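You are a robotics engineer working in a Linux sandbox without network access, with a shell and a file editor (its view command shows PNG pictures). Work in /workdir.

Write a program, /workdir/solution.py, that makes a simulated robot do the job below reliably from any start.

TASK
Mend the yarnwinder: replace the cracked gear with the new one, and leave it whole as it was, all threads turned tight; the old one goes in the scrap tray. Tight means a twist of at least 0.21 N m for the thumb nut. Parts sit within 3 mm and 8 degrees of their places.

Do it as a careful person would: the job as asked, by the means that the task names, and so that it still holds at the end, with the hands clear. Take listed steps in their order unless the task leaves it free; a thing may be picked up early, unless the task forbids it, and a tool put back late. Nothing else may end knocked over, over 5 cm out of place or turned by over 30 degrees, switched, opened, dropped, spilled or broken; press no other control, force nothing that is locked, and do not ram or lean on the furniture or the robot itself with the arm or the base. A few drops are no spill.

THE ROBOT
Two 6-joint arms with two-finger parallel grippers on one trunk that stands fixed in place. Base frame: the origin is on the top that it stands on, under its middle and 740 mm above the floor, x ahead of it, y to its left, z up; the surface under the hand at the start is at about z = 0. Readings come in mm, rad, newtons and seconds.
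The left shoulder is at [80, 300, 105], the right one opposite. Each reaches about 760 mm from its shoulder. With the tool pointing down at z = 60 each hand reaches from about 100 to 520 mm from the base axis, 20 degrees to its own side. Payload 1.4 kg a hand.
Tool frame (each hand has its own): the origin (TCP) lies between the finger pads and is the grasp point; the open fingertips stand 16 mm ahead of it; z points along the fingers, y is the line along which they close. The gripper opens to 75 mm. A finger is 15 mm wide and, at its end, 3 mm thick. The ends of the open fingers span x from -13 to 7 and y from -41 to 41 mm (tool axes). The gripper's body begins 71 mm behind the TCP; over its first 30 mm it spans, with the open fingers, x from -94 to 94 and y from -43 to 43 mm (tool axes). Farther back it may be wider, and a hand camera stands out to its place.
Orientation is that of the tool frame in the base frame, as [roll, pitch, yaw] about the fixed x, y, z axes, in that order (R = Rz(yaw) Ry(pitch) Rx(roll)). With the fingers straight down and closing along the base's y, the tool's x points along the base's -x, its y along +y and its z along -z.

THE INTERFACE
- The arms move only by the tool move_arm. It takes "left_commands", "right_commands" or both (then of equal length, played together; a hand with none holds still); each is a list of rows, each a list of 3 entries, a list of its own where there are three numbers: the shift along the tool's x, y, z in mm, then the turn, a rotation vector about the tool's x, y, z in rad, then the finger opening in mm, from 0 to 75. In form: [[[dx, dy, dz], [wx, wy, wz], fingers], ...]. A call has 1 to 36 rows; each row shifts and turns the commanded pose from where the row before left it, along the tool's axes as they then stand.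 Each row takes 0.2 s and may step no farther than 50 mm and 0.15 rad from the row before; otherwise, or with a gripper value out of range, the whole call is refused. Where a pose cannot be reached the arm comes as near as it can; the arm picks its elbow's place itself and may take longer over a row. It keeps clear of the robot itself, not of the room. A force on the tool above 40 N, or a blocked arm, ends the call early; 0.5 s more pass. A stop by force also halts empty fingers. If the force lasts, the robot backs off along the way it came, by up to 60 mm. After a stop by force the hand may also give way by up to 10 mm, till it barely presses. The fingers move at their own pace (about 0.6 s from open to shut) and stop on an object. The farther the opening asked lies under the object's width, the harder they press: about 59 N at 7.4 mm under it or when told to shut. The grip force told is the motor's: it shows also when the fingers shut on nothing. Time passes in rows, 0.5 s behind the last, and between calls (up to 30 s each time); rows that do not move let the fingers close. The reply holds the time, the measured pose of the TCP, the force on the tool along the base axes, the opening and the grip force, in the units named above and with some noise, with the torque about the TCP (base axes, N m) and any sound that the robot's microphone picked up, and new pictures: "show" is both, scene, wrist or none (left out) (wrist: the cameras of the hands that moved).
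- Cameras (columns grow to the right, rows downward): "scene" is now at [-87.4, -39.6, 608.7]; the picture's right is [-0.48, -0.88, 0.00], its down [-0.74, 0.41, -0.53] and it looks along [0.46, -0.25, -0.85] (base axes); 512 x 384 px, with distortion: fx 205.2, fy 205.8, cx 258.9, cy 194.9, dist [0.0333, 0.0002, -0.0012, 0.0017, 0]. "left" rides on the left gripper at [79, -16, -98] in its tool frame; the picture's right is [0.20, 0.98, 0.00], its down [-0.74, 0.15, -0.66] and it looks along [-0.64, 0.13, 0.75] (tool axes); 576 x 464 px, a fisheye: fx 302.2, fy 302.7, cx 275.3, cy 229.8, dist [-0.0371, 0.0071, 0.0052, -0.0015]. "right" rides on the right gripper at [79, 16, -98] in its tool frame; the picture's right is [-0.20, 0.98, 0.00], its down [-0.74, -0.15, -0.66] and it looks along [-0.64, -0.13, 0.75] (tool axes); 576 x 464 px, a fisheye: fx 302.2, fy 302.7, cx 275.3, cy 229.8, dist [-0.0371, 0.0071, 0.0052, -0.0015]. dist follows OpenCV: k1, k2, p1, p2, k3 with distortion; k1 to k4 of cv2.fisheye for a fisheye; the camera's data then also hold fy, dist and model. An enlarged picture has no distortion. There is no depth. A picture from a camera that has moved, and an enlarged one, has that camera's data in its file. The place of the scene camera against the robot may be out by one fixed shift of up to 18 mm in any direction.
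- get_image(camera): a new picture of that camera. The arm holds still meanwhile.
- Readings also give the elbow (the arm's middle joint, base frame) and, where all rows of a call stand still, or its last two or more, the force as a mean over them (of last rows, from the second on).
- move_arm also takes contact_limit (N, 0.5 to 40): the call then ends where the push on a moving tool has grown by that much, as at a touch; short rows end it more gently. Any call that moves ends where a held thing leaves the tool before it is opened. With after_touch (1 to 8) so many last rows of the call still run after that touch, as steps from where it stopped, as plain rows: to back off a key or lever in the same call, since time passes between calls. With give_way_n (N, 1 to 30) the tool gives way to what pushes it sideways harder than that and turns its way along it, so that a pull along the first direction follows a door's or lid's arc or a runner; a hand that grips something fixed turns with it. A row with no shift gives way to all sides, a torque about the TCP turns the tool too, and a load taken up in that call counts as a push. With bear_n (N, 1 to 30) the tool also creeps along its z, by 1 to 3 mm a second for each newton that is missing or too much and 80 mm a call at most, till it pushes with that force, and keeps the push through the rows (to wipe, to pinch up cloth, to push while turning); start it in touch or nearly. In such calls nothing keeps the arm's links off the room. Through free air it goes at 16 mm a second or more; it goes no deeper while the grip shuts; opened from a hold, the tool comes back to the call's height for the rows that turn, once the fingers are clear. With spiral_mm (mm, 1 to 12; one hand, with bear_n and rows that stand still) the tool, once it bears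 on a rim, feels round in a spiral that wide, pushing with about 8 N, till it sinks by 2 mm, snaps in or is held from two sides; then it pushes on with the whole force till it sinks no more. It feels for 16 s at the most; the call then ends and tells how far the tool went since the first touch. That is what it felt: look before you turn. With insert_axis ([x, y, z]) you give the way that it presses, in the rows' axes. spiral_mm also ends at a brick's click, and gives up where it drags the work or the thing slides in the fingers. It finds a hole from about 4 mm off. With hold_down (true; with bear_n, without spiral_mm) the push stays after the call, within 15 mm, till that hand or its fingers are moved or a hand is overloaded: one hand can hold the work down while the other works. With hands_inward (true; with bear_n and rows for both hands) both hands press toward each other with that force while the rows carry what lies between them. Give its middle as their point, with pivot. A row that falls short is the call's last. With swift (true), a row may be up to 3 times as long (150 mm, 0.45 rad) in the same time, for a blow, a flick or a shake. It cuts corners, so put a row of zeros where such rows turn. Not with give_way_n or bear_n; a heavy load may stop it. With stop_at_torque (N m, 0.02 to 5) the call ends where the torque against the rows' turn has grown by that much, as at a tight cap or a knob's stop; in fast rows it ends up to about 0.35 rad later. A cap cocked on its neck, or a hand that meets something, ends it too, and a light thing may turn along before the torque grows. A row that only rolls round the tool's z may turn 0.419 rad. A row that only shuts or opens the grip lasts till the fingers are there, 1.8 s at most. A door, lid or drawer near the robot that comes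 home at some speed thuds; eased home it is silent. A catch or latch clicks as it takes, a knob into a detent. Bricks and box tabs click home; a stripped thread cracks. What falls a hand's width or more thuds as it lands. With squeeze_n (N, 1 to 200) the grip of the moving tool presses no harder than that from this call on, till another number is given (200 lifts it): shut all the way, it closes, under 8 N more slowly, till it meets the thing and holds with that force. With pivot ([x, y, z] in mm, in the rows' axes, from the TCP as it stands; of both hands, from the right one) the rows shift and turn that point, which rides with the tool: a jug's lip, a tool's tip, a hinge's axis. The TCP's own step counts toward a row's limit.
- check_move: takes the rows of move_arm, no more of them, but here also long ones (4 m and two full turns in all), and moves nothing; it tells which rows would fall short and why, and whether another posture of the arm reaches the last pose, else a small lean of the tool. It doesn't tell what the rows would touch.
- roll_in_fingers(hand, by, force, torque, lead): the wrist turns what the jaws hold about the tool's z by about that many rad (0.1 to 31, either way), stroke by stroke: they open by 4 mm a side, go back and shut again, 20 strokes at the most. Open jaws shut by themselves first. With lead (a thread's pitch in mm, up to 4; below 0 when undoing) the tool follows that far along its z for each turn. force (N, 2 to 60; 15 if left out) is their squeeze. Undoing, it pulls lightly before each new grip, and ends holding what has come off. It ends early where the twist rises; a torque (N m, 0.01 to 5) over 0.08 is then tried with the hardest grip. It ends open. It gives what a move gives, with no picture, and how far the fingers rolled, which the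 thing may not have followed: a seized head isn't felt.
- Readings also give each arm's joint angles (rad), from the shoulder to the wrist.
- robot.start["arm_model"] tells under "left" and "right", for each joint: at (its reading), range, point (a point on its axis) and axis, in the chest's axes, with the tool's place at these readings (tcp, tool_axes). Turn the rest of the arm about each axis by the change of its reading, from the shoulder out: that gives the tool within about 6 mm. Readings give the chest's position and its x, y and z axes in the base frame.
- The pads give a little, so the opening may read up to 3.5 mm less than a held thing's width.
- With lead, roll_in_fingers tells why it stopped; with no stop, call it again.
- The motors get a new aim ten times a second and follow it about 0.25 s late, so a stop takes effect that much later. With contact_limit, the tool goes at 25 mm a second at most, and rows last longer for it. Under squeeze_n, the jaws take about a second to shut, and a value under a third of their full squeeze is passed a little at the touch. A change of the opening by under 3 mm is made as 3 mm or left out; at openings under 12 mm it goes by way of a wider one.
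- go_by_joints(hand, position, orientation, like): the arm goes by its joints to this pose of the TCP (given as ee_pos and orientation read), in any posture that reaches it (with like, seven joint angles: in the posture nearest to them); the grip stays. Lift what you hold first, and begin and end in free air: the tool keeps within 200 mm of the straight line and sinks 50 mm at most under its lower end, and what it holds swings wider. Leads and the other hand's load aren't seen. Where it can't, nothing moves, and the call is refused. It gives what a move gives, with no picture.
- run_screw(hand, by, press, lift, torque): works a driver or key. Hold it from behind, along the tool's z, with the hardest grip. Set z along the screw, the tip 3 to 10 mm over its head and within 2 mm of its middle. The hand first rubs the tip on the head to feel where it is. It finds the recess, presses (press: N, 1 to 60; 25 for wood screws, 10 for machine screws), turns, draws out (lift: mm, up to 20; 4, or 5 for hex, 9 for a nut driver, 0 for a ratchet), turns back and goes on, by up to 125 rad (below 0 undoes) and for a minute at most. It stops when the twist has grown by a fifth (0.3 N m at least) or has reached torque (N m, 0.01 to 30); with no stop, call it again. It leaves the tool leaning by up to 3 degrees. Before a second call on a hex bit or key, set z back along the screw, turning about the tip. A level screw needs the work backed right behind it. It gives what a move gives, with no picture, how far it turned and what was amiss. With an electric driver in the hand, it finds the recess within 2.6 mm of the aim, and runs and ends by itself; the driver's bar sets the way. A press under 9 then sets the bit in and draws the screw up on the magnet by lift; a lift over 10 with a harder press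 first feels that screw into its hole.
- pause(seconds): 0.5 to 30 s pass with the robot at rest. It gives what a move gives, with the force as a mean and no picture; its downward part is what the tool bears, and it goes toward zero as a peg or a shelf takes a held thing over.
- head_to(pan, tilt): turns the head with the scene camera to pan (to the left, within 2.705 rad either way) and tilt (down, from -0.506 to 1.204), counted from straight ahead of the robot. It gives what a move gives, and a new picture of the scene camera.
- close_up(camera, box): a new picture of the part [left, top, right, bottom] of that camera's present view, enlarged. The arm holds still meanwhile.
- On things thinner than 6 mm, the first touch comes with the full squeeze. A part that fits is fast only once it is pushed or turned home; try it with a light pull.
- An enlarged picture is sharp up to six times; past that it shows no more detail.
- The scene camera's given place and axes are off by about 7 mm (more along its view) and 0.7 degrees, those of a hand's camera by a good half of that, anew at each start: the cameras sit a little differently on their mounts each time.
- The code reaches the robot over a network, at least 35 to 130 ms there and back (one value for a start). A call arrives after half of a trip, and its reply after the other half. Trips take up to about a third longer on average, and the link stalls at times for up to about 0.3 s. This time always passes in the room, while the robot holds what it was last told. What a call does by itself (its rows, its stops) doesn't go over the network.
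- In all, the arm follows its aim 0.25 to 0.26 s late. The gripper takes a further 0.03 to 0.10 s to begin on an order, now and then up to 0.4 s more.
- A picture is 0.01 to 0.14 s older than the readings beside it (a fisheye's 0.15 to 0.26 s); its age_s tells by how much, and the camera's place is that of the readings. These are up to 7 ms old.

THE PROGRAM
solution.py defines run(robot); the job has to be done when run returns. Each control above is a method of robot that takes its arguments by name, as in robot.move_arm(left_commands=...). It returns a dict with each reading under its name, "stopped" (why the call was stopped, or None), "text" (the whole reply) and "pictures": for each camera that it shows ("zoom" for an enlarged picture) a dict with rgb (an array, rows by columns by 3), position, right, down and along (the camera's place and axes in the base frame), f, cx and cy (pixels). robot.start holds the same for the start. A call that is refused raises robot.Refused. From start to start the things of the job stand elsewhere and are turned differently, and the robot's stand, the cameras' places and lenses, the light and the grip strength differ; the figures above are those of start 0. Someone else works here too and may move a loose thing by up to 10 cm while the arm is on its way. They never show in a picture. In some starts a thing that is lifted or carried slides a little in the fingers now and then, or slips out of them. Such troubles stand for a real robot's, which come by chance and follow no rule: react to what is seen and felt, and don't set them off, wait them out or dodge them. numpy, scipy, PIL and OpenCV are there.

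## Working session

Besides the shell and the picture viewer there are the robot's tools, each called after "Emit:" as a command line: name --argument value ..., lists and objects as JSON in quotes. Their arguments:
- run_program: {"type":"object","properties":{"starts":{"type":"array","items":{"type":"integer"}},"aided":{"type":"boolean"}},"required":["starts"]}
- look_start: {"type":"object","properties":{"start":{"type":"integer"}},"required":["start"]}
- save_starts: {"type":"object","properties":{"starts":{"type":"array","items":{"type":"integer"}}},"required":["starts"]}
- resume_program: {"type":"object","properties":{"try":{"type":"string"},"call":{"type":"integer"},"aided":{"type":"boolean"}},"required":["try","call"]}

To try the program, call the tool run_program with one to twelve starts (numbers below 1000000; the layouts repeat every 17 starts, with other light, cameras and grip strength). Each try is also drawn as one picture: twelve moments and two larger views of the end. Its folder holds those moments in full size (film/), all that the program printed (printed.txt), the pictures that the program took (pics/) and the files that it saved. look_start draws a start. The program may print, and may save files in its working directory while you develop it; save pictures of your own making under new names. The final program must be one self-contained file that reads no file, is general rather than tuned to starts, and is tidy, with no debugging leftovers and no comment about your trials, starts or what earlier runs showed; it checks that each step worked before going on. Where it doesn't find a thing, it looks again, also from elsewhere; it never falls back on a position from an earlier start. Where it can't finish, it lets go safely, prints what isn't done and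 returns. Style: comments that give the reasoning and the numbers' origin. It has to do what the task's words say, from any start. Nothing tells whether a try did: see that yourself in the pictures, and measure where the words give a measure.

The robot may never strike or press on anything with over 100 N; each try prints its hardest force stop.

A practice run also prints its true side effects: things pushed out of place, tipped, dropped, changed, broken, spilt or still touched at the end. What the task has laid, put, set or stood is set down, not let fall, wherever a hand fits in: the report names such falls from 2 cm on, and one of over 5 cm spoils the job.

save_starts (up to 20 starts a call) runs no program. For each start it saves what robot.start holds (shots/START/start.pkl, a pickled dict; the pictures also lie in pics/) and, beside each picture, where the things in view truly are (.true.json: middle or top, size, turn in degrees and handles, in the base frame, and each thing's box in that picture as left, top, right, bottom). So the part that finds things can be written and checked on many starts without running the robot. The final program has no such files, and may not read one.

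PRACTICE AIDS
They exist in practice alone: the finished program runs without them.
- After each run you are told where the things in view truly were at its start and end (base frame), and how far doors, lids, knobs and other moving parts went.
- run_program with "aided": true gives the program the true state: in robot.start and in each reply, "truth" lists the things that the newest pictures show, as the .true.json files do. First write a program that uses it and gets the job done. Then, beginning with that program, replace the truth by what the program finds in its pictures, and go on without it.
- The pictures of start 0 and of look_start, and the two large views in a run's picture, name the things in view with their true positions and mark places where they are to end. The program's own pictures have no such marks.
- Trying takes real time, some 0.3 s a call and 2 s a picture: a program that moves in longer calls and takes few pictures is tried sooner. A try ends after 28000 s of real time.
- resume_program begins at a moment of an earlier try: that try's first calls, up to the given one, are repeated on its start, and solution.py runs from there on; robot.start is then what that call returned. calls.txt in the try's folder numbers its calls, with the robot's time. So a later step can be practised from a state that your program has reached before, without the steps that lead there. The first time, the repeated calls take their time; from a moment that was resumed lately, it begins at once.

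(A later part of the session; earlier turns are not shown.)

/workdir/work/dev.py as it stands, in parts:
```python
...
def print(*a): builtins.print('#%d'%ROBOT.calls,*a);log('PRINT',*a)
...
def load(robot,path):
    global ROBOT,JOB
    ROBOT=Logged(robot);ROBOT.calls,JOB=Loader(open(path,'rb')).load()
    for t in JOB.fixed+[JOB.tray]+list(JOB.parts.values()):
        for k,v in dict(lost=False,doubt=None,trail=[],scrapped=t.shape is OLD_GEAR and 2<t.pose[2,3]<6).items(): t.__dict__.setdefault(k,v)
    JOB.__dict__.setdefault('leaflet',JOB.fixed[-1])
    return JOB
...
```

```bash
cd /workdir && for s in 17 19 21 23 26 27 28 29 30 33; do echo "-- $s"; grep -n "PRINT" runs/023_start$s/log.txt | cut -c1-120; done; grep -n -B14 -A14 "tray is not where" runs/023_start17/log.txt | sed -E 's/ +/ /g' | cut -c1-150
```

```text
-- 17
262:PRINT Setback: the scrap tray is not where it was.
451:PRINT Setback: the right nut is not where it was.
712:PRINT The yarnwinder is mended.
-- 19
595:PRINT The yarnwinder is mended.
-- 21
558:PRINT Setback: the axle cap is not where it was.
662:PRINT The yarnwinder is mended.
-- 23
582:PRINT Setback: the yarn cone slipped out of the fingers.
654:PRINT The yarnwinder is mended.
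-- 26
576:PRINT moved
665:PRINT The yarnwinder is mended.
-- 27
713:PRINT The yarnwinder is mended.
-- 28
563:PRINT Setback: the left nut is not where it was.
614:PRINT Setback: the left nut did not stay where it was set.
862:PRINT The yarnwinder is mended.
-- 29
605:PRINT The yarnwinder is mended.
-- 30
112:PRINT Setback: the scrap tray is nowhere to be seen.
770:PRINT The yarnwinder is mended.
-- 33
221:PRINT moved
222:PRINT Setback: something has been moved.
364:PRINT Setback: the double gear is not where it was.
627:PRINT Setback: the crank does not sit on its seat.
765:PRINT The yarnwinder is mended.
248- #245 cracked gear NOT at [275.4 -80.6 20. ] est-true [0. 0. 0.] yaw 0.0/0 tilt 0.0/0
249- fit111 BASE q0.90 len296 [-0.7 0.3 -0.4 0. 0.2 0.1]
250- fit112 OLD_GEAR q0.72 len231 [ 0.2 0.2 0.1 0.1 0. -0. ]
251- #248 cracked gear at [275.6 -80.5 20.1] est-true [0.2 0.1 0.1] yaw -0.0/0 tilt 0.1/0
252- reach_for #250 t470 r [274.3 -82. 64.4] yaw 49 lean 10 r-c [-0.4 -0.4 0.5 -0.1 -0. -0.2] F [-1. -2. 1.] Mz -0.01 w 39.0
253- close_on #251 t472 r [274.2 -81.5 63.3] yaw 49 lean 10 r-c [-0.5 0.1 -0.6 -0.1 0. 0.1] F [-1. -0. 1.] Mz -0.05 w 23.0
254- fit113 BASE q0.94 len289 [-0.7 0.6 0.8 0.1 0. 0.2]
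255- fit114 OLD_GEAR q0.85 len244 [-0.1 0.1 0.4 -0.7 0.2 -3.8]
256- #254 cracked gear at [276.9 -79.7 102.5] est-true [ 0.5 -0.2 -0.5] yaw 3.9/4 tilt 0.2/0
257- lift #254 t477 r [275.8 -81.3 146.1] yaw 50 lean 10 r-c [ 0.4 0.8 -2.1 0.2 -0.1 0.4] F [-0. 0. -2.] Mz -0.03 w 23.0
258- travel #255 t483 r [ 301.4 -490. 84.9] yaw -44 lean 10 r-c [ 1.5 1.3 -1. 0.3 -0. 0.5] F [-2. 1. -1.] Mz 0.05 w 23.0
259- fit115 BASE q0.00 len0 [0. 0. 0. 0. 0. 0.]
260- fit116 TRAY q0.45 len100 [-6.5 -2.6 -1.2 0.3 0.7 1.3]
261- #256 scrap tray NOT at [ 299. -494.6 0. ] est-true [-11.7 8.3 0. ] yaw 88.8/0 tilt 0.0/0
262:PRINT Setback: the scrap tray is not where it was.
263- TROUBLE #256 t483 r [ 301.4 -490. 84.9] yaw -44 lean 10 r-c [ 1.5 1.3 -1. 0.3 -0. 0.5] F [-2. 1. -1.] Mz 0.05 w 23.0
264- LOST scrap tray at [ 299. -495. 0.]
265-== checkpoint t256 call 256 t 483.0
266- fit117 BASE q0.00 len0 [0. 0. 0. 0. 0. 0.]
267- fit118 OLD_GEAR q0.81 len235 [-0.1 0. 0.2 0.2 -0.1 0. ]
268- #259 cracked gear at [ 303.7 -492.4 82.3] est-true [ 1. -0.6 1.3] yaw -90.0/-90 tilt 0.2/1
269- lift #259 t487 r [ 302.2 -491.3 126.1] yaw -44 lean 10 r-c [ 2.3 0.1 -1.8 -0.1 0. 0.4] F [-0. 0. -2.] Mz 0.0 w 23.0
270- travel #261 t498 r [119.2 117.4 82. ] yaw 106 lean 10 r-c [ 1. -0.3 -0.7 -0.2 0.2 0.2] F [-0. -3. -1.] Mz 0.06 w 23.0
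271- fit119 NUT q1.00 len162 [ 3.7 -9. 0.1 0.1 0.2 -0.4]
272- #263 spot right nut by scene: True [ 176.7 -499. 0. ] est-true [ 0.1 0.5 -0.5] yaw 0.2/-45 tilt 0.0/0
273- fit120 BASE q0.00 len0 [0. 0. 0. 0. 0. 0.]
274- fit121 BASE q0.00 len0 [0. 0. 0. 0. 0. 0.]
275- fit122 OLD_GEAR q0.86 len121 [ 0. -0.2 0.2 -0.1 0.1 0. ]
276- #265 cracked gear at [118.3 119. 38. ] est-true [-3.1 0.1 2. ] yaw 60.4/60 tilt 0.8/1
```

```bash
cd /workdir && grep -n "tray\|TRAY" runs/023_start17/log.txt | sed -E 's/ +/ /g' | cut -c1-150; grep -n -B8 -A32 "right nut is not where" runs/023_start17/log.txt | sed -E 's/ +/ /g' | cut -c1-150 | grep -v "BASE"; grep -n "right nut" runs/023_start17/log.txt | sed -E 's/ +/ /g' | cut -c1-150|head -20; cat work/fv.py
```

```text
17: fit8 TRAY q0.29 len141 [-23.8 4.1 -0.1 -0.2 -0.1 14.4]
18: fit9 TRAY q0.28 len124 [-16.7 4.6 -1.3 -0.1 3. -0.6]
19: fit10 TRAY q0.26 len108 [-12.1 -13.5 -0.9 -0.7 1.8 29.3]
20: #21 spot scrap tray by scene: False [ 274.8 -132.6 0. ] est-true [-40. 370. 0.] yaw 0.0/0 tilt 0.0/0
22: #22 spot scrap tray by right: False [ 274.8 -132.6 0. ] est-true [-40. 370. 0.] yaw 0.0/0 tilt 0.0/0
24: #23 spot scrap tray by left: False [ 274.8 -132.6 0. ] est-true [-40. 370. 0.] yaw 0.0/0 tilt 0.0/0
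26: fit13 TRAY q0.12 len46 [-14.3 17.2 -0.1 -0.9 -0.6 12.9]
27: fit14 TRAY q0.10 len58 [11.5 16.4 -0.2 -0.3 1.6 -4.3]
28: fit15 TRAY q0.27 len120 [ 0.1 4.4 0.2 -2. -0.2 -21.6]
29: #28 spot scrap tray by scene: False [ 274.8 -132.6 0. ] est-true [-40. 370. 0.] yaw 0.0/0 tilt 0.0/0
31: fit17 TRAY q0.46 len239 [ 1.4 22.7 15.8 3.2 0.1 -1.2]
32: fit18 TRAY q0.45 len247 [13.1 16.8 -2.4 0. 1.5 -1.4]
33: fit19 TRAY q0.45 len247 [-9.1 14. -2.5 -0.3 1.5 28.7]
34: #32 spot scrap tray by right: False [ 274.8 -132.6 0. ] est-true [-40. 370. 0.] yaw 0.0/0 tilt 0.0/0
36: fit21 TRAY q0.80 len216 [ 7.7 -76.6 0.2 -0.6 0.8 44.3]
37: fit22 TRAY q0.81 len213 [-60.9 -28.6 -0.2 0.9 0.7 -30.3]
38: fit23 TRAY q0.10 len50 [ 3.5 25.6 -0.3 -0.4 1.8 17.4]
39: #38 spot scrap tray by scene: False [ 274.8 -132.6 0. ] est-true [-40. 370. 0.] yaw 0.0/0 tilt 0.0/0
41: fit25 TRAY q0.72 len246 [-36.2 0. 0. -2.2 1.2 13.2]
42: fit26 TRAY q0.66 len221 [-19.6 -37.5 -1.1 1.1 1.1 -15.3]
43: fit27 TRAY q0.09 len36 [ 3.7 -17.6 0.2 -0.2 -0.5 0.8]
44: #44 spot scrap tray by scene: True [ 299. -494.6 0. ] est-true [-11.7 8.3 0. ] yaw 88.8/0 tilt 0.0/0
181: fit79 TRAY q0.42 len159 [-11.7 -2.2 -9.2 0.3 3.7 1.2]
182: fit80 TRAY q0.52 len200 [-3.5 3.5 -7.8 1.7 -1.8 3.6]
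183: fit81 TRAY q0.20 len64 [-13.5 -11.4 -5.7 -6.6 0.6 -9.8]
260: fit116 TRAY q0.45 len100 [-6.5 -2.6 -1.2 0.3 0.7 1.3]
261: #256 scrap tray NOT at [ 299. -494.6 0. ] est-true [-11.7 8.3 0. ] yaw 88.8/0 tilt 0.0/0
262:PRINT Setback: the scrap tray is not where it was.
264: LOST scrap tray at [ 299. -495. 0.]
282: fit125 TRAY q0.67 len372 [-11.1 16.3 -0.2 -9.6 15.4 -8.9]
283: fit126 TRAY q0.53 len304 [-8.8 1.6 -2.1 -0.7 1.1 -1.4]
284: fit127 TRAY q0.63 len354 [-10.3 -3.6 -0.1 -13.5 12.5 20.5]
285: #276 spot scrap tray by scene: False [ 299. -494.6 0. ]
287: #277 spot scrap tray by right: False [ 299. -494.6 0. ]
289: #278 spot scrap tray by left: False [ 299. -494.6 0. ]
291: fit130 TRAY q0.45 len172 [-26.5 -0.9 -1.6 -6.2 9. 8. ]
292: fit131 TRAY q0.35 len126 [ 0.9 9.2 0.2 1.1 1.4 -16.9]
293: fit132 TRAY q0.61 len232 [ -8.5 2.6 -1.6 0.8 1.6 -15.3]
294: #283 spot scrap tray by scene: False [ 299. -494.6 0. ] est-true [-11.7 8.3 0. ] yaw 88.8/0 tilt 0.0/0
296: fit134 TRAY q0.46 len253 [ 1.5 12.2 -1. -0.8 1.1 13.9]
297: fit135 TRAY q0.48 len250 [-11.3 14.9 17.4 1.8 0.8 14.2]
298: fit136 TRAY q0.46 len257 [ 7.4 9.8 -1. -0.6 1.3 -16.1]
299: #287 spot scrap tray by right: False [ 299. -494.6 0. ] est-true [-11.7 8.3 0. ] yaw 88.8/0 tilt 0.0/0
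301: fit138 TRAY q0.19 len69 [ -6. -20. -0.5 -0.2 1.9 20.1]
302: fit139 TRAY q0.60 len197 [-33.4 -11.5 -1.6 1.1 1.1 -30.4]
303: fit140 TRAY q0.73 len231 [-34.8 10.2 0. -0.5 2. -1. ]
304: #293 spot scrap tray by scene: False [ 299. -494.6 0. ] est-true [-11.7 8.3 0. ] yaw 88.8/0 tilt 0.0/0
306: fit142 TRAY q0.54 len138 [-11.9 -1.3 -0.1 -7. 9.5 3.7]
307: fit143 TRAY q0.30 len73 [-1.1 2.6 -0.6 -0.8 6.1 27.1]
308: fit144 TRAY q0.77 len203 [ -5.1 16.3 -1.3 1.4 1.3 -15.5]
309: #299 spot scrap tray by scene: False [ 299. -494.6 0. ] est-true [-11.7 8.3 0. ] yaw 88.8/0 tilt 0.0/0
311: #302 spot scrap tray by scene: False [ 299. -494.6 0. ] est-true [-11.7 8.3 0. ] yaw 88.8/0 tilt 0.0/0
313: fit147 TRAY q0.29 len80 [-7.4 9.7 -2.1 6. 0.5 -1.2]
314: fit148 TRAY q0.33 len119 [-11.4 -21.2 0.1 -2.1 0.2 21.7]
315: fit149 TRAY q0.11 len47 [-35.5 16.7 -0.8 -0.4 -1. 7.4]
316: #308 spot scrap tray by scene: False [ 299. -494.6 0. ] est-true [-11.7 8.3 0. ] yaw 88.8/0 tilt 0.0/0
318: fit151 TRAY q0.56 len87 [-13.9 28.2 -0.6 0.3 0.4 -16.9]
319: fit152 TRAY q0.63 len100 [-25.8 16.9 -0.6 0.2 0.6 13.7]
320: fit153 TRAY q0.74 len117 [ -0.2 22. -0.2 0.8 0.3 -30. ]
321: #314 spot scrap tray by scene: False [ 299. -494.6 0. ] est-true [-11.7 8.3 0. ] yaw 88.8/0 tilt 0.0/0
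323: fit155 TRAY q0.70 len230 [-33.3 -11.4 -1.6 1.4 1.8 -30.1]
324: fit156 TRAY q0.23 len85 [-14.4 -28.9 -0. -0.5 0.3 26.2]
325: fit157 TRAY q0.67 len220 [-15.5 -31.7 -1.5 0.4 2.1 14.8]
326: #320 spot scrap tray by scene: True [ 310.8 -502.5 0. ] est-true [0.2 0.5 0. ] yaw 0.5/0 tilt 0.0/0
342: fit165 TRAY q0.87 len195 [ 2.3 -7.9 -4.4 -1.5 -1.1 -0.4]
343: #335 scrap tray at [ 313.1 -510.5 -4.4] est-true [ 2.3 -7. -4.4] yaw 0.1/0 tilt 1.9/0
473: fit218 TRAY q0.82 len229 [ -9.4 -48.7 0. 1. 0.5 15.2]
474: fit219 TRAY q0.13 len68 [-26.9 2. -0.3 0.6 -0.1 4.8]
475: fit220 TRAY q0.40 len129 [-48. -34.1 0.2 0.2 -0.4 -14. ]
633: fit279 TRAY q0.78 len233 [-21.1 -45. 0.4 -0. 1.5 -0.5]
634: fit280 TRAY q0.73 len221 [-15.2 -44.6 0.3 -1. 0.6 29. ]
635: fit281 TRAY q0.19 len76 [-15.5 -3.3 -0.6 -1.9 -0.4 19.8]
671: fit294 TRAY q0.78 len233 [-21. -45. 0.4 0. 1.5 -0.5]
672: fit295 TRAY q0.19 len78 [ 9.3 19.8 -0.7 -0. 2.1 -23.9]
673: fit296 TRAY q0.33 len170 [3.3 2.3 1.5 0.2 4.9 6.9]
443- fit204 BAR q0.90 len378 [-0.5 -0.6 -0. -0. -0.4 -0.1]
444- #427 bridge bar at [ 274.3 -133.2 56. ] est-true [ 0.5 0.4 -0.5] yaw 0.0/0 tilt 0.4/0
445-== checkpoint 11 call 427 t 697.2
446-===== 12 put_on right nut
447- travel #429 t706 r [ 175.4 -496.7 60.8] yaw -60 lean 9 r-c [ 0.7 1.1 0.1 0.3 0.1 -0. ] F [0. 0. 2.] Mz -0.08 w 74.9
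449- fit206 NUT q0.00 len0 [0. 0. 0. 0. 0. 0.]
450- #430 right nut NOT at [ 175.7 -503. 0. ] est-true [-18. 71.5 -0.5] yaw -179.6/-48 tilt 0.0/0
451:PRINT Setback: the right nut is not where it was.
452- TROUBLE #430 t706 r [ 175.4 -496.7 60.8] yaw -60 lean 9 r-c [ 0.7 1.1 0.1 0.3 0.1 -0. ] F [0. 0. 2.] Mz -0.08 w 74.9
453- LOST right nut at [ 176. -503. 0.]
454-== checkpoint t430 call 430 t 706.3
455- travel #433 t713 r [ 147.2 -436.1 162.5] yaw -59 lean 10 r-c [ 0. -0.2 -0.8 0.1 -0.1 0.4] F [-1. -0. -3.] Mz 0.05 w 74.9
457- fit208 NUT q0.55 len85 [ -2.1 -4.5 -0.2 14.5 6.6 -38.1]
458- fit209 NUT q0.56 len66 [-1.5 -7.5 0.6 -8.6 -3.9 -3.1]
459- fit210 NUT q0.86 len138 [ 5.1 -6.8 1.3 -26.2 0.3 -1. ]
460- fit211 NUT q0.87 len140 [ 0.6 -9.8 2. -12.6 1.2 -8.7]
461- fit212 NUT q0.89 len143 [ 5.2 9.7 2.7 -0.7 0.4 -16. ]
462- fit213 NUT q0.91 len132 [ 7.3 12.6 4.5 -1.3 -1.1 4.2]
463- #440 spot right nut by right: True [ 192.8 -576.4 2.7] est-true [ 0.1 -1.8 2.2] yaw -135.6/-48 tilt 0.8/0
464- travel #441 t718 r [ 130.3 -530.5 156.9] yaw -31 lean 9 r-c [-1.5 0.9 0.4 -0. 0.4 -0.5] F [-1. 3. -2.] Mz -0.06 w 74.9
466- fit215 NUT q0.94 len154 [ 1.7 0.8 -1.7 -0.1 -0.8 -1.6]
467- #443 right nut at [ 192.1 -578.1 1. ] est-true [-0.5 -3.4 0.5] yaw -137.2/-48 tilt 1.0/0
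468- travel #444 t723 r [ 214. -507.5 155.8] yaw -98 lean 10 r-c [ 0.8 -0. 0.6 -0. -0.3 0.4] F [-2. 2. -2.] Mz 0.04 w 74.9
470- fit217 NUT q0.95 len155 [-0.2 1.2 -0.9 0.3 -0.1 -0.1]
471- #446 right nut at [ 193. -578.8 0.1] est-true [ 0.4 -4.1 -0.4] yaw -137.3/-48 tilt 0.8/0
472- FOUND right nut [ 193. -578.8 0. ] est-true [ 0.2 -4.1 -0.5] yaw -137.3/-48 tilt 0.0/0
473- fit218 TRAY q0.82 len229 [ -9.4 -48.7 0. 1. 0.5 15.2]
474- fit219 TRAY q0.13 len68 [-26.9 2. -0.3 0.6 -0.1 4.8]
475- fit220 TRAY q0.40 len129 [-48. -34.1 0.2 0.2 -0.4 -14. ]
476- travel #451 t727 r [ 189.9 -573.5 61.5] yaw -69 lean 9 r-c [-0.6 0.6 0.3 0.1 0.3 -0.3] F [-1. 3. -0.] Mz -0.07 w 74.9
478- fit222 NUT q0.99 len79 [-0.1 -0.4 -0.1 -0.1 -0. 0.3]
479- #452 right nut at [ 192.8 -578.4 -0.1] est-true [ 0. -3.7 -0.6] yaw -137.0/-48 tilt 0.1/0
481- fit224 NUT q0.99 len154 [-0.6 0.3 0.1 -0. -0.1 -0.1]
482- #455 right nut at [ 193.5 -578.2 -0. ] est-true [ 0.7 -3.5 -0.5] yaw -137.1/-48 tilt 0.1/0
483- reach_for #457 t732 r [ 191.5 -574.6 20.4] yaw -68 lean 10 r-c [-0.5 -0.4 -0.1 -0.1 0.1 0. ] F [ 0. -1. 2.] Mz 0.0 w 40.7
156:===== 5 take_off right nut
177: #187 right nut at [ 273.1 -257.1 97. ] est-true [-0.3 0.5 -0.5] yaw -6.6/128 tilt 0.1/1
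186: #194 right nut at [ 175.4 -502.1 37.7] est-true [-1.2 -1.7 1.2] yaw -179.4/-45 tilt 1.5/1
191: #199 right nut at [ 175.7 -503. 0.6] est-true [-1. -3.5 0.1] yaw -179.6/-45 tilt 0.1/0
272: #263 spot right nut by scene: True [ 176.7 -499. 0. ] est-true [ 0.1 0.5 -0.5] yaw 0.2/-45 tilt 0.0/0
446:===== 12 put_on right nut
450: #430 right nut NOT at [ 175.7 -503. 0. ] est-true [-18. 71.5 -0.5] yaw -179.6/-48 tilt 0.0/0
451:PRINT Setback: the right nut is not where it was.
453: LOST right nut at [ 176. -503. 0.]
463: #440 spot right nut by right: True [ 192.8 -576.4 2.7] est-true [ 0.1 -1.8 2.2] yaw -135.6/-48 tilt 0.8/0
467: #443 right nut at [ 192.1 -578.1 1. ] est-true [-0.5 -3.4 0.5] yaw -137.2/-48 tilt 1.0/0
471: #446 right nut at [ 193. -578.8 0.1] est-true [ 0.4 -4.1 -0.4] yaw -137.3/-48 tilt 0.8/0
472: FOUND right nut [ 193. -578.8 0. ] est-true [ 0.2 -4.1 -0.5] yaw -137.3/-48 tilt 0.0/0
479: #452 right nut at [ 192.8 -578.4 -0.1] est-true [ 0. -3.7 -0.6] yaw -137.0/-48 tilt 0.1/0
482: #455 right nut at [ 193.5 -578.2 -0. ] est-true [ 0.7 -3.5 -0.5] yaw -137.1/-48 tilt 0.1/0
487: #461 right nut at [ 192.9 -579.9 40.7] est-true [ 1.2 -4.1 1.2] yaw -139.3/-49 tilt 0.5/1
492: #464 right nut at [ 269.7 -256.8 95.9] est-true [ 2.2 -0.2 -0.6] yaw -59.4/31 tilt 0.3/0
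495: #470 right nut at [ 274.1 -257.1 91.3] est-true [ 1.7 0.6 -0.2] yaw -60.3/30 tilt 0.1/0
505: #480 right nut at [ 273.5 -257.4 75. ] est-true [0.1 0.3 0.5] yaw -64.3/26 tilt 0.2/0
519: #499 right nut at [ 273.8 -257.4 72. ] est-true [0.4 0.2 0.5] yaw 2.9/-87 tilt 0.2/0
"""fv.py OUT run:fit run:fit ... : draws saved fits (last picture of each; add w for the wide one)"""
from vis import *
class Loader(pickle.Unpickler):
    def persistent_load(s,n): return globals()[n]
def ldfit(run,k):
    d=Loader(open(f'/workdir/runs/{run}/fit_{int(k):04d}.pkl','rb')).load()
    pics=[Picture({**p,'rgb':cv2.imdecode(p['rgb'],1)}) for p in d['pics']]
    fing=[(FINGERS[s],T) for s,T in zip((1,-1),d['fingers'])]
    f=Fit(pics,d['group'] or fing,d['others']+(fing if d['group'] else []),d['about'],d['doubt']);f.step=d['step'];return f
def show(f,i=-1,step=None,size=576):
    m=f.motion(step);im=draw(f.pictures[i],[(s,m@T) for s,T in f.group]+f.others,1.0,creases=f.creases,which=range(len(f.group)))
    out=np.zeros((576,576,3),np.uint8);out[:im.shape[0],:im.shape[1]]=im;return cv2.resize(out,(size,size),interpolation=cv2.INTER_AREA)
def sheet(ims,cols,out='/workdir/work/a.png'):
    ims=list(ims)
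    while len(ims)%cols: ims.append(ims[0]*0)
    cv2.imwrite(out,np.vstack([np.hstack(ims[i:i+cols]) for i in range(0,len(ims),cols)]))
if __name__=='__main__':
    ims=[]
    for a in sys.argv[1:]:
        r,k=a.split(':');im=show(ldfit(r,k.rstrip('w')),0 if k.endswith('w') else -1);cv2.putText(im,a,(4,16),0,0.5,(0,0,255),1);ims.append(im)
    sheet(ims,min(3,len(ims)))
```

```bash
cd /workdir && grep -h "spot scrap tray" runs/023_start*/log.txt | sed -E 's/ +/ /g' | cut -c1-150; grep -h -A1 "TRAY" runs/023_start*/log.txt | grep -B1 "scrap tray \(NOT \)\?at" | sed -E 's/ +/ /g' | cut -c1-150 | grep -v "^--"
```

```text
 #21 spot scrap tray by scene: False [ 274.8 -132.6 0. ] est-true [-40. 370. 0.] yaw 0.0/0 tilt 0.0/0
 #22 spot scrap tray by right: False [ 274.8 -132.6 0. ] est-true [-40. 370. 0.] yaw 0.0/0 tilt 0.0/0
 #23 spot scrap tray by left: False [ 274.8 -132.6 0. ] est-true [-40. 370. 0.] yaw 0.0/0 tilt 0.0/0
 #28 spot scrap tray by scene: False [ 274.8 -132.6 0. ] est-true [-40. 370. 0.] yaw 0.0/0 tilt 0.0/0
 #32 spot scrap tray by right: False [ 274.8 -132.6 0. ] est-true [-40. 370. 0.] yaw 0.0/0 tilt 0.0/0
 #38 spot scrap tray by scene: False [ 274.8 -132.6 0. ] est-true [-40. 370. 0.] yaw 0.0/0 tilt 0.0/0
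 #44 spot scrap tray by scene: True [ 299. -494.6 0. ] est-true [-11.7 8.3 0. ] yaw 88.8/0 tilt 0.0/0
 #276 spot scrap tray by scene: False [ 299. -494.6 0. ]
 #277 spot scrap tray by right: False [ 299. -494.6 0. ]
 #278 spot scrap tray by left: False [ 299. -494.6 0. ]
 #283 spot scrap tray by scene: False [ 299. -494.6 0. ] est-true [-11.7 8.3 0. ] yaw 88.8/0 tilt 0.0/0
 #287 spot scrap tray by right: False [ 299. -494.6 0. ] est-true [-11.7 8.3 0. ] yaw 88.8/0 tilt 0.0/0
 #293 spot scrap tray by scene: False [ 299. -494.6 0. ] est-true [-11.7 8.3 0. ] yaw 88.8/0 tilt 0.0/0
 #299 spot scrap tray by scene: False [ 299. -494.6 0. ] est-true [-11.7 8.3 0. ] yaw 88.8/0 tilt 0.0/0
 #302 spot scrap tray by scene: False [ 299. -494.6 0. ] est-true [-11.7 8.3 0. ] yaw 88.8/0 tilt 0.0/0
 #308 spot scrap tray by scene: False [ 299. -494.6 0. ] est-true [-11.7 8.3 0. ] yaw 88.8/0 tilt 0.0/0
 #314 spot scrap tray by scene: False [ 299. -494.6 0. ] est-true [-11.7 8.3 0. ] yaw 88.8/0 tilt 0.0/0
 #320 spot scrap tray by scene: True [ 310.8 -502.5 0. ] est-true [0.2 0.5 0. ] yaw 0.5/0 tilt 0.0/0
 #46 spot scrap tray by scene: False [ 263.3 -133.4 0. ] est-true [-40. 370. 0.] yaw 0.0/0 tilt 0.0/0
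 #50 spot scrap tray by right: False [ 263.3 -133.4 0. ] est-true [-40. 370. 0.] yaw 0.0/0 tilt 0.0/0
 #51 spot scrap tray by left: False [ 263.3 -133.4 0. ] est-true [-40. 370. 0.] yaw 0.0/0 tilt 0.0/0
 #57 spot scrap tray by scene: False [ 263.3 -133.4 0. ] est-true [-40. 370. 0.] yaw 0.0/0 tilt 0.0/0
 #63 spot scrap tray by scene: False [ 263.3 -133.4 0. ] est-true [-40. 370. 0.] yaw 0.0/0 tilt 0.0/0
 #66 spot scrap tray by scene: False [ 263.3 -133.4 0. ] est-true [-40. 370. 0.] yaw 0.0/0 tilt 0.0/0
 #69 spot scrap tray by scene: False [ 263.3 -133.4 0. ] est-true [-40. 370. 0.] yaw 0.0/0 tilt 0.0/0
 #72 spot scrap tray by scene: False [ 263.3 -133.4 0. ] est-true [-40. 370. 0.] yaw 0.0/0 tilt 0.0/0
 #78 spot scrap tray by scene: False [ 263.3 -133.4 0. ] est-true [-40. 370. 0.] yaw 0.0/0 tilt 0.0/0
 #80 spot scrap tray by right: False [ 263.3 -133.4 0. ] est-true [-40. 370. 0.] yaw 0.0/0 tilt 0.0/0
 #82 spot scrap tray by right: False [ 263.3 -133.4 0. ] est-true [-40. 370. 0.] yaw 0.0/0 tilt 0.0/0
 #88 spot scrap tray by left: False [ 263.3 -133.4 0. ] est-true [-40. 370. 0.] yaw 0.0/0 tilt 0.0/0
 #94 spot scrap tray by right: False [ 263.3 -133.4 0. ] est-true [-40. 370. 0.] yaw 0.0/0 tilt 0.0/0
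 #100 spot scrap tray by left: False [ 263.3 -133.4 0. ] est-true [-40. 370. 0.] yaw 0.0/0 tilt 0.0/0
 #104 spot scrap tray by left: False [ 263.3 -133.4 0. ] est-true [-40. 370. 0.] yaw 0.0/0 tilt 0.0/0
 #110 spot scrap tray by right: True [ 302.8 -509.1 0. ] est-true [-0.8 -5.8 0. ] yaw -1.1/0 tilt 0.0/0
 #33 spot scrap tray by scene: False [314.8 -95.2 0. ] est-true [-40. 370. 0.] yaw 0.0/0 tilt 0.0/0
 #34 spot scrap tray by right: False [314.8 -95.2 0. ] est-true [-40. 370. 0.] yaw 0.0/0 tilt 0.0/0
 #35 spot scrap tray by left: False [314.8 -95.2 0. ] est-true [-40. 370. 0.] yaw 0.0/0 tilt 0.0/0
 #37 spot scrap tray by scene: False [314.8 -95.2 0. ] est-true [-40. 370. 0.] yaw 0.0/0 tilt 0.0/0
 #41 spot scrap tray by right: False [314.8 -95.2 0. ] est-true [-40. 370. 0.] yaw 0.0/0 tilt 0.0/0
 #47 spot scrap tray by scene: False [314.8 -95.2 0. ] est-true [-40. 370. 0.] yaw 0.0/0 tilt 0.0/0
 #53 spot scrap tray by scene: True [ 347.5 -465.6 0. ] est-true [0.3 0.3 0. ] yaw -0.7/0 tilt 0.0/0
 #31 spot scrap tray by scene: False [318.7 -36.8 0. ] est-true [-40. 370. 0.] yaw 0.0/0 tilt 0.0/0
 #32 spot scrap tray by right: False [318.7 -36.8 0. ] est-true [-40. 370. 0.] yaw 0.0/0 tilt 0.0/0
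 #33 spot scrap tray by left: False [318.7 -36.8 0. ] est-true [-40. 370. 0.] yaw 0.0/0 tilt 0.0/0
 #38 spot scrap tray by scene: True [ 362.7 -405.6 0. ] est-true [0.7 0.9 0. ] yaw -1.5/0 tilt 0.0/0
 #31 spot scrap tray by scene: False [ 313.2 -165. 0. ] est-true [-40. 370. 0.] yaw 0.0/0 tilt 0.0/0
 #32 spot scrap tray by right: False [ 313.2 -165. 0. ] est-true [-40. 370. 0.] yaw 0.0/0 tilt 0.0/0
 #33 spot scrap tray by left: False [ 313.2 -165. 0. ] est-true [-40. 370. 0.] yaw 0.0/0 tilt 0.0/0
 #35 spot scrap tray by scene: False [ 313.2 -165. 0. ] est-true [-40. 370. 0.] yaw 0.0/0 tilt 0.0/0
 #39 spot scrap tray by right: False [ 313.2 -165. 0. ] est-true [-40. 370. 0.] yaw 0.0/0 tilt 0.0/0
 #45 spot scrap tray by scene: True [ 355.4 -533.7 0. ] est-true [0.5 1.1 0. ] yaw -0.7/0 tilt 0.0/0
 #31 spot scrap tray by scene: False [ 205.6 -138.3 0. ] est-true [-40. 370. 0.] yaw 0.0/0 tilt 0.0/0
 #32 spot scrap tray by right: False [ 205.6 -138.3 0. ] est-true [-40. 370. 0.] yaw 0.0/0 tilt 0.0/0
 #33 spot scrap tray by left: False [ 205.6 -138.3 0. ] est-true [-40. 370. 0.] yaw 0.0/0 tilt 0.0/0
 #35 spot scrap tray by scene: False [ 205.6 -138.3 0. ] est-true [-40. 370. 0.] yaw 0.0/0 tilt 0.0/0
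 #39 spot scrap tray by right: False [ 205.6 -138.3 0. ] est-true [-40. 370. 0.] yaw 0.0/0 tilt 0.0/0
 #45 spot scrap tray by scene: False [ 205.6 -138.3 0. ] est-true [-40. 370. 0.] yaw 0.0/0 tilt 0.0/0
 #51 spot scrap tray by scene: False [ 205.6 -138.3 0. ] est-true [-40. 370. 0.] yaw 0.0/0 tilt 0.0/0
 #54 spot scrap tray by scene: False [ 205.6 -138.3 0. ] est-true [-40. 370. 0.] yaw 0.0/0 tilt 0.0/0
 #57 spot scrap tray by scene: False [ 205.6 -138.3 0. ] est-true [-40. 370. 0.] yaw 0.0/0 tilt 0.0/0
 #63 spot scrap tray by scene: False [ 205.6 -138.3 0. ] est-true [-40. 370. 0.] yaw 0.0/0 tilt 0.0/0
 #69 spot scrap tray by scene: False [ 205.6 -138.3 0. ] est-true [-40. 370. 0.] yaw 0.0/0 tilt 0.0/0
 #74 spot scrap tray by right: False [ 205.6 -138.3 0. ] est-true [-40. 370. 0.] yaw 0.0/0 tilt 0.0/0
 #80 spot scrap tray by left: False [ 205.6 -138.3 0. ] est-true [-40. 370. 0.] yaw 0.0/0 tilt 0.0/0
 #83 spot scrap tray by right: False [ 205.6 -138.3 0. ]
 #87 spot scrap tray by left: False [ 205.6 -138.3 0. ] est-true [-40. 370. 0.] yaw 0.0/0 tilt 0.0/0
 #93 spot scrap tray by right: False [ 205.6 -138.3 0. ] est-true [-40. 370. 0.] yaw 0.0/0 tilt 0.0/0
 #96 spot scrap tray by left: False [ 205.6 -138.3 0. ] est-true [-40. 370. 0.] yaw 0.0/0 tilt 0.0/0
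 #102 spot scrap tray by right: True [ 243.6 -507.8 0. ] est-true [-5.8 0.1 0. ] yaw 0.3/0 tilt 0.0/0
 #31 spot scrap tray by scene: False [294.6 -81.1 0. ] est-true [-40. 370. 0.] yaw 0.0/0 tilt 0.0/0
 #32 spot scrap tray by right: False [294.6 -81.1 0. ] est-true [-40. 370. 0.] yaw 0.0/0 tilt 0.0/0
 #33 spot scrap tray by left: False [294.6 -81.1 0. ] est-true [-40. 370. 0.] yaw 0.0/0 tilt 0.0/0
 #38 spot scrap tray by scene: False [294.6 -81.1 0. ] est-true [-40. 370. 0.] yaw 0.0/0 tilt 0.0/0
 #42 spot scrap tray by right: True [ 340.3 -457.5 0. ] est-true [ 8. -6. 0.] yaw -0.5/0 tilt 0.0/0
 #608 spot scrap tray by scene: True [ 318.3 -439.8 0. ] est-true [-14.1 11.5 0. ] yaw 89.8/0 tilt 0.0/0
 #21 spot scrap tray by scene: False [ 238.3 -134.7 0. ] est-true [-40. 370. 0.] yaw 0.0/0 tilt 0.0/0
 #25 spot scrap tray by right: False [ 238.3 -134.7 0. ] est-true [-40. 370. 0.] yaw 0.0/0 tilt 0.0/0
 #26 spot scrap tray by left: False [ 238.3 -134.7 0. ] est-true [-40. 370. 0.] yaw 0.0/0 tilt 0.0/0
 #30 spot scrap tray by scene: False [ 238.3 -134.7 0. ] est-true [-40. 370. 0.] yaw 0.0/0 tilt 0.0/0
 #34 spot scrap tray by right: False [ 238.3 -134.7 0. ] est-true [-40. 370. 0.] yaw 0.0/0 tilt 0.0/0
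 #37 spot scrap tray by scene: False [ 238.3 -134.7 0. ] est-true [-40. 370. 0.] yaw 0.0/0 tilt 0.0/0
 #43 spot scrap tray by scene: False [ 238.3 -134.7 0. ] est-true [-40. 370. 0.] yaw 0.0/0 tilt 0.0/0
 #46 spot scrap tray by scene: False [ 238.3 -134.7 0. ] est-true [-40. 370. 0.] yaw 0.0/0 tilt 0.0/0
 #50 spot scrap tray by scene: False [ 238.3 -134.7 0. ] est-true [-40. 370. 0.] yaw 0.0/0 tilt 0.0/0
 #53 spot scrap tray by scene: False [ 238.3 -134.7 0. ] est-true [-40. 370. 0.] yaw 0.0/0 tilt 0.0/0
 #56 spot scrap tray by scene: False [ 238.3 -134.7 0. ] est-true [-40. 370. 0.] yaw 0.0/0 tilt 0.0/0
 #58 spot scrap tray by right: False [ 238.3 -134.7 0. ] est-true [-40. 370. 0.] yaw 0.0/0 tilt 0.0/0
 #63 spot scrap tray by right: False [ 238.3 -134.7 0. ] est-true [-40. 370. 0.] yaw 0.0/0 tilt 0.0/0
 #69 spot scrap tray by left: False [ 238.3 -134.7 0. ] est-true [-40. 370. 0.] yaw 0.0/0 tilt 0.0/0
 #71 spot scrap tray by left: False [ 238.3 -134.7 0. ] est-true [-40. 370. 0.] yaw 0.0/0 tilt 0.0/0
 #77 spot scrap tray by right: False [ 238.3 -134.7 0. ] est-true [-40. 370. 0.] yaw 0.0/0 tilt 0.0/0
 #80 spot scrap tray by left: False [ 238.3 -134.7 0. ] est-true [-40. 370. 0.] yaw 0.0/0 tilt 0.0/0
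 #86 spot scrap tray by right: True [ 273.2 -509.1 0. ] est-true [-6.6 -4.5 0. ] yaw -1.2/0 tilt 0.0/0
 #45 spot scrap tray by scene: False [203.9 -73.9 0. ] est-true [-40. 370. 0.] yaw 0.0/0 tilt 0.0/0
 #49 spot scrap tray by right: False [203.9 -73.9 0. ] est-true [-40. 370. 0.] yaw 0.0/0 tilt 0.0/0
 #50 spot scrap tray by left: False [203.9 -73.9 0. ] est-true [-40. 370. 0.] yaw 0.0/0 tilt 0.0/0
 #56 spot scrap tray by scene: False [203.9 -73.9 0. ] est-true [-40. 370. 0.] yaw 0.0/0 tilt 0.0/0
 #62 spot scrap tray by scene: False [203.9 -73.9 0. ] est-true [-40. 370. 0.] yaw 0.0/0 tilt 0.0/0
 #65 spot scrap tray by scene: False [203.9 -73.9 0. ] est-true [-40. 370. 0.] yaw 0.0/0 tilt 0.0/0
 #68 spot scrap tray by scene: False [203.9 -73.9 0. ] est-true [-40. 370. 0.] yaw 0.0/0 tilt 0.0/0
 #74 spot scrap tray by scene: False [203.9 -73.9 0. ] est-true [-40. 370. 0.] yaw 0.0/0 tilt 0.0/0
 #80 spot scrap tray by scene: False [203.9 -73.9 0. ] est-true [-40. 370. 0.] yaw 0.0/0 tilt 0.0/0
 #85 spot scrap tray by right: False [203.9 -73.9 0. ] est-true [-40. 370. 0.] yaw 0.0/0 tilt 0.0/0
 #88 spot scrap tray by left: False [203.9 -73.9 0. ] est-true [-40. 370. 0.] yaw 0.0/0 tilt 0.0/0
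 #91 spot scrap tray by right: False [203.9 -73.9 0. ] est-true [-40. 370. 0.] yaw 0.0/0 tilt 0.0/0
 #95 spot scrap tray by left: True [ 245. -451.4 0. ] est-true [ 2.3 -7.4 0. ] yaw 1.0/0 tilt 0.0/0
 #19 spot scrap tray by scene: False [ 323.9 -225.2 0. ] est-true [-40. 370. 0.] yaw 0.0/0 tilt 0.0/0
 #23 spot scrap tray by right: False [ 323.9 -225.2 0. ] est-true [-40. 370. 0.] yaw 0.0/0 tilt 0.0/0
 #24 spot scrap tray by left: False [ 323.9 -225.2 0. ] est-true [-40. 370. 0.] yaw 0.0/0 tilt 0.0/0
 #29 spot scrap tray by scene: False [ 323.9 -225.2 0. ] est-true [-40. 370. 0.] yaw 0.0/0 tilt 0.0/0
 #33 spot scrap tray by right: True [ 368.7 -598.5 0. ] est-true [ 3.8 -3.3 0. ] yaw -0.2/0 tilt 0.0/0
 #22 spot scrap tray by scene: False [ 269.6 -131.9 0. ] est-true [-40. 370. 0.] yaw 0.0/0 tilt 0.0/0
 #26 spot scrap tray by right: False [ 269.6 -131.9 0. ] est-true [-40. 370. 0.] yaw 0.0/0 tilt 0.0/0
 #27 spot scrap tray by left: False [ 269.6 -131.9 0. ] est-true [-40. 370. 0.] yaw 0.0/0 tilt 0.0/0
 #32 spot scrap tray by scene: False [ 269.6 -131.9 0. ] est-true [-40. 370. 0.] yaw 0.0/0 tilt 0.0/0
 #36 spot scrap tray by right: False [ 269.6 -131.9 0. ] est-true [-40. 370. 0.] yaw 0.0/0 tilt 0.0/0
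 #41 spot scrap tray by scene: False [ 269.6 -131.9 0. ] est-true [-40. 370. 0.] yaw 0.0/0 tilt 0.0/0
 #47 spot scrap tray by scene: False [ 269.6 -131.9 0. ] est-true [-40. 370. 0.] yaw 0.0/0 tilt 0.0/0
 #50 spot scrap tray by scene: False [ 269.6 -131.9 0. ] est-true [-40. 370. 0.] yaw 0.0/0 tilt 0.0/0
 #53 spot scrap tray by scene: False [ 269.6 -131.9 0. ] est-true [-40. 370. 0.] yaw 0.0/0 tilt 0.0/0
 #56 spot scrap tray by scene: False [ 269.6 -131.9 0. ] est-true [-40. 370. 0.] yaw 0.0/0 tilt 0.0/0
 #62 spot scrap tray by scene: False [ 269.6 -131.9 0. ] est-true [-40. 370. 0.] yaw 0.0/0 tilt 0.0/0
 #64 spot scrap tray by right: False [ 269.6 -131.9 0. ] est-true [-40. 370. 0.] yaw 0.0/0 tilt 0.0/0
 #69 spot scrap tray by right: False [ 269.6 -131.9 0. ] est-true [-40. 370. 0.] yaw 0.0/0 tilt 0.0/0
 #75 spot scrap tray by left: False [ 269.6 -131.9 0. ] est-true [-40. 370. 0.] yaw 0.0/0 tilt 0.0/0
 #81 spot scrap tray by right: False [ 269.6 -131.9 0. ] est-true [-40. 370. 0.] yaw 0.0/0 tilt 0.0/0
 #84 spot scrap tray by left: False [ 269.6 -131.9 0. ] est-true [-40. 370. 0.] yaw 0.0/0 tilt 0.0/0
 #86 spot scrap tray by left: False [ 269.6 -131.9 0. ] est-true [-40. 370. 0.] yaw 0.0/0 tilt 0.0/0
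 #92 spot scrap tray by right: False [ 269.6 -131.9 0. ] est-true [-40. 370. 0.] yaw 0.0/0 tilt 0.0/0
 #97 spot scrap tray by right: False [ 269.6 -131.9 0. ] est-true [-40. 370. 0.] yaw 0.0/0 tilt 0.0/0
 #99 spot scrap tray by right: False [ 269.6 -131.9 0. ]
 #102 spot scrap tray by left: False [ 269.6 -131.9 0. ] est-true [-40. 370. 0.] yaw 0.0/0 tilt 0.0/0
 #104 spot scrap tray by left: False [ 269.6 -131.9 0. ] est-true [-40. 370. 0.] yaw 0.0/0 tilt 0.0/0
 #106 spot scrap tray by left: False [ 269.6 -131.9 0. ] est-true [-40. 370. 0.] yaw 0.0/0 tilt 0.0/0
 #115 spot scrap tray by scene: False [ 269.6 -131.9 0. ] est-true [-40. 370. 0.] yaw 0.0/0 tilt 0.0/0
 #119 spot scrap tray by right: False [ 269.6 -131.9 0. ] est-true [-40. 370. 0.] yaw 0.0/0 tilt 0.0/0
 #120 spot scrap tray by left: False [ 269.6 -131.9 0. ] est-true [-40. 370. 0.] yaw 0.0/0 tilt 0.0/0
 #125 spot scrap tray by scene: False [ 269.6 -131.9 0. ] est-true [-40. 370. 0.] yaw 0.0/0 tilt 0.0/0
 #129 spot scrap tray by right: False [ 269.6 -131.9 0. ] est-true [-40. 370. 0.] yaw 0.0/0 tilt 0.0/0
 #134 spot scrap tray by scene: False [ 269.6 -131.9 0. ] est-true [-40. 370. 0.] yaw 0.0/0 tilt 0.0/0
 #140 spot scrap tray by scene: False [ 269.6 -131.9 0. ] est-true [-40. 370. 0.] yaw 0.0/0 tilt 0.0/0
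 #143 spot scrap tray by scene: False [ 269.6 -131.9 0. ] est-true [-40. 370. 0.] yaw 0.0/0 tilt 0.0/0
 #146 spot scrap tray by scene: False [ 269.6 -131.9 0. ] est-true [-40. 370. 0.] yaw 0.0/0 tilt 0.0/0
 #149 spot scrap tray by scene: False [ 269.6 -131.9 0. ] est-true [-40. 370. 0.] yaw 0.0/0 tilt 0.0/0
 #155 spot scrap tray by scene: False [ 269.6 -131.9 0. ] est-true [-40. 370. 0.] yaw 0.0/0 tilt 0.0/0
 #157 spot scrap tray by right: False [ 269.6 -131.9 0. ] est-true [-40. 370. 0.] yaw 0.0/0 tilt 0.0/0
 #162 spot scrap tray by right: False [ 269.6 -131.9 0. ] est-true [-40. 370. 0.] yaw 0.0/0 tilt 0.0/0
 #168 spot scrap tray by left: True [ 313.5 -511.1 0. ] est-true [ 4.3 -9.1 0. ] yaw 1.3/0 tilt 0.0/0
 #27 spot scrap tray by scene: False [328.6 22.9 0. ] est-true [-40. 370. 0.] yaw 0.0/0 tilt 0.0/0
 #28 spot scrap tray by right: False [328.6 22.9 0. ] est-true [-40. 370. 0.] yaw 0.0/0 tilt 0.0/0
 #29 spot scrap tray by left: False [328.6 22.9 0. ] est-true [-40. 370. 0.] yaw 0.0/0 tilt 0.0/0
 #31 spot scrap tray by scene: False [328.6 22.9 0. ] est-true [-40. 370. 0.] yaw 0.0/0 tilt 0.0/0
 #35 spot scrap tray by right: False [328.6 22.9 0. ] est-true [-40. 370. 0.] yaw 0.0/0 tilt 0.0/0
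 #41 spot scrap tray by scene: False [328.6 22.9 0. ] est-true [-40. 370. 0.] yaw 0.0/0 tilt 0.0/0
 #47 spot scrap tray by scene: False [328.6 22.9 0. ] est-true [-40. 370. 0.] yaw 0.0/0 tilt 0.0/0
 #50 spot scrap tray by scene: False [328.6 22.9 0. ] est-true [-40. 370. 0.] yaw 0.0/0 tilt 0.0/0
 #56 spot scrap tray by scene: False [328.6 22.9 0. ] est-true [-40. 370. 0.] yaw 0.0/0 tilt 0.0/0
 #59 spot scrap tray by scene: False [328.6 22.9 0. ] est-true [-40. 370. 0.] yaw 0.0/0 tilt 0.0/0
 #65 spot scrap tray by scene: False [328.6 22.9 0. ] est-true [-40. 370. 0.] yaw 0.0/0 tilt 0.0/0
 #70 spot scrap tray by left: False [328.6 22.9 0. ] est-true [-40. 370. 0.] yaw 0.0/0 tilt 0.0/0
 #76 spot scrap tray by right: False [328.6 22.9 0. ] est-true [-40. 370. 0.] yaw 0.0/0 tilt 0.0/0
 #79 spot scrap tray by left: False [328.6 22.9 0. ] est-true [-40. 370. 0.] yaw 0.0/0 tilt 0.0/0
 #85 spot scrap tray by right: True [ 369.5 -348.3 0. ] est-true [ 2.9 -0.9 0. ] yaw -0.8/0 tilt 0.0/0
 fit116 TRAY q0.45 len100 [-6.5 -2.6 -1.2 0.3 0.7 1.3]
 #256 scrap tray NOT at [ 299. -494.6 0. ] est-true [-11.7 8.3 0. ] yaw 88.8/0 tilt 0.0/0
 fit165 TRAY q0.87 len195 [ 2.3 -7.9 -4.4 -1.5 -1.1 -0.4]
 #335 scrap tray at [ 313.1 -510.5 -4.4] est-true [ 2.3 -7. -4.4] yaw 0.1/0 tilt 1.9/0
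 fit153 TRAY q0.79 len173 [ 4. -0.9 -5. -0.9 0.8 0.1]
 #328 scrap tray at [ 306.8 -510.1 -5. ] est-true [ 3.4 -6.5 -5. ] yaw -1.0/0 tilt 1.2/0
 fit115 TRAY q0.83 len162 [ 1.5 0.5 -3.1 -3.7 0.8 0.6]
 #268 scrap tray at [ 349. -465.2 -3.1] est-true [ 2. 1.6 -3.1] yaw -0.1/0 tilt 3.7/0
 fit108 TRAY q0.74 len164 [ 1.9 -6.2 -3.9 0.2 -0. 1.2]
 #257 scrap tray at [ 364.5 -411.7 -3.9] est-true [ 2.4 -5.4 -3.9] yaw -0.3/0 tilt 0.2/0
 fit108 TRAY q0.79 len164 [ 3.5 0.6 -3.1 -2.4 1.7 1.1]
 #251 scrap tray at [ 358.9 -533.1 -3.1] est-true [ 4.4 2.3 -3.1] yaw 0.4/0 tilt 3.0/0
 fit112 TRAY q0.63 len135 [-4. 1.7 -5.5 -1.5 0.2 0.1]
 #260 scrap tray at [ 336.3 -455.7 -5.5] est-true [ 4. -3.9 -5.5] yaw -0.5/0 tilt 1.5/0
 fit138 TRAY q0.91 len214 [ 9.7 0.2 -4.3 -0.4 0.5 1.1]
 #342 scrap tray at [ 282.9 -509.1 -4.3] est-true [ 3.2 -4.4 -4.3] yaw -0.1/0 tilt 0.6/0
 fit150 TRAY q0.96 len194 [-1.4 3.1 -4.8 0. 0.2 -1.4]
 #371 scrap tray at [ 243.5 -448.4 -4.8] est-true [ 0.9 -4.3 -4.8] yaw -0.5/0 tilt 0.2/0
 fit109 TRAY q0.66 len143 [ 2.6 -1.4 -5.2 -1.7 0.8 -0.4]
 #244 scrap tray at [ 371.3 -599.8 -5.2] est-true [ 6.6 -4.3 -5.2] yaw -0.6/0 tilt 1.9/0
 fit192 TRAY q0.99 len201 [-2.6 5.8 -4.5 -1.3 0.3 -1.6]
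 #383 scrap tray at [ 310.8 -505.3 -4.5] est-true [ 1.6 -3.1 -4.5] yaw -0.3/0 tilt 1.3/0
 fit140 TRAY q0.69 len154 [-1.2 -1.7 -3.8 0.1 0.3 0.8]
 #317 scrap tray at [ 368.3 -349.9 -3.8] est-true [ 1.7 -2.6 -3.8] yaw 0.0/0 tilt 0.3/0
```

```bash
cd /workdir && cd work && python3 fv.py 023_start17:8 023_start17:17 023_start17:18w 023_start17:26 023_start17:116w 023_start17:125; cat ../shots/0/pics/000_scene.true.json | python3 -c "
import json,sys
d=json.load(sys.stdin)
for t in (d if isinstance(d,list) else d['things']):
    if 'tray' in t['name']: print(t)"
```

```text
{'name': 'scrap tray', 'centre': [310.0, -500.0, 14.0], 'size': [150.0, 130.0, 28.0], 'yaw': -90.0, 'tilt': 0, 'foot_top_z': [0.0, 28.0], 'box': [288, 135, 313, 170]}
```

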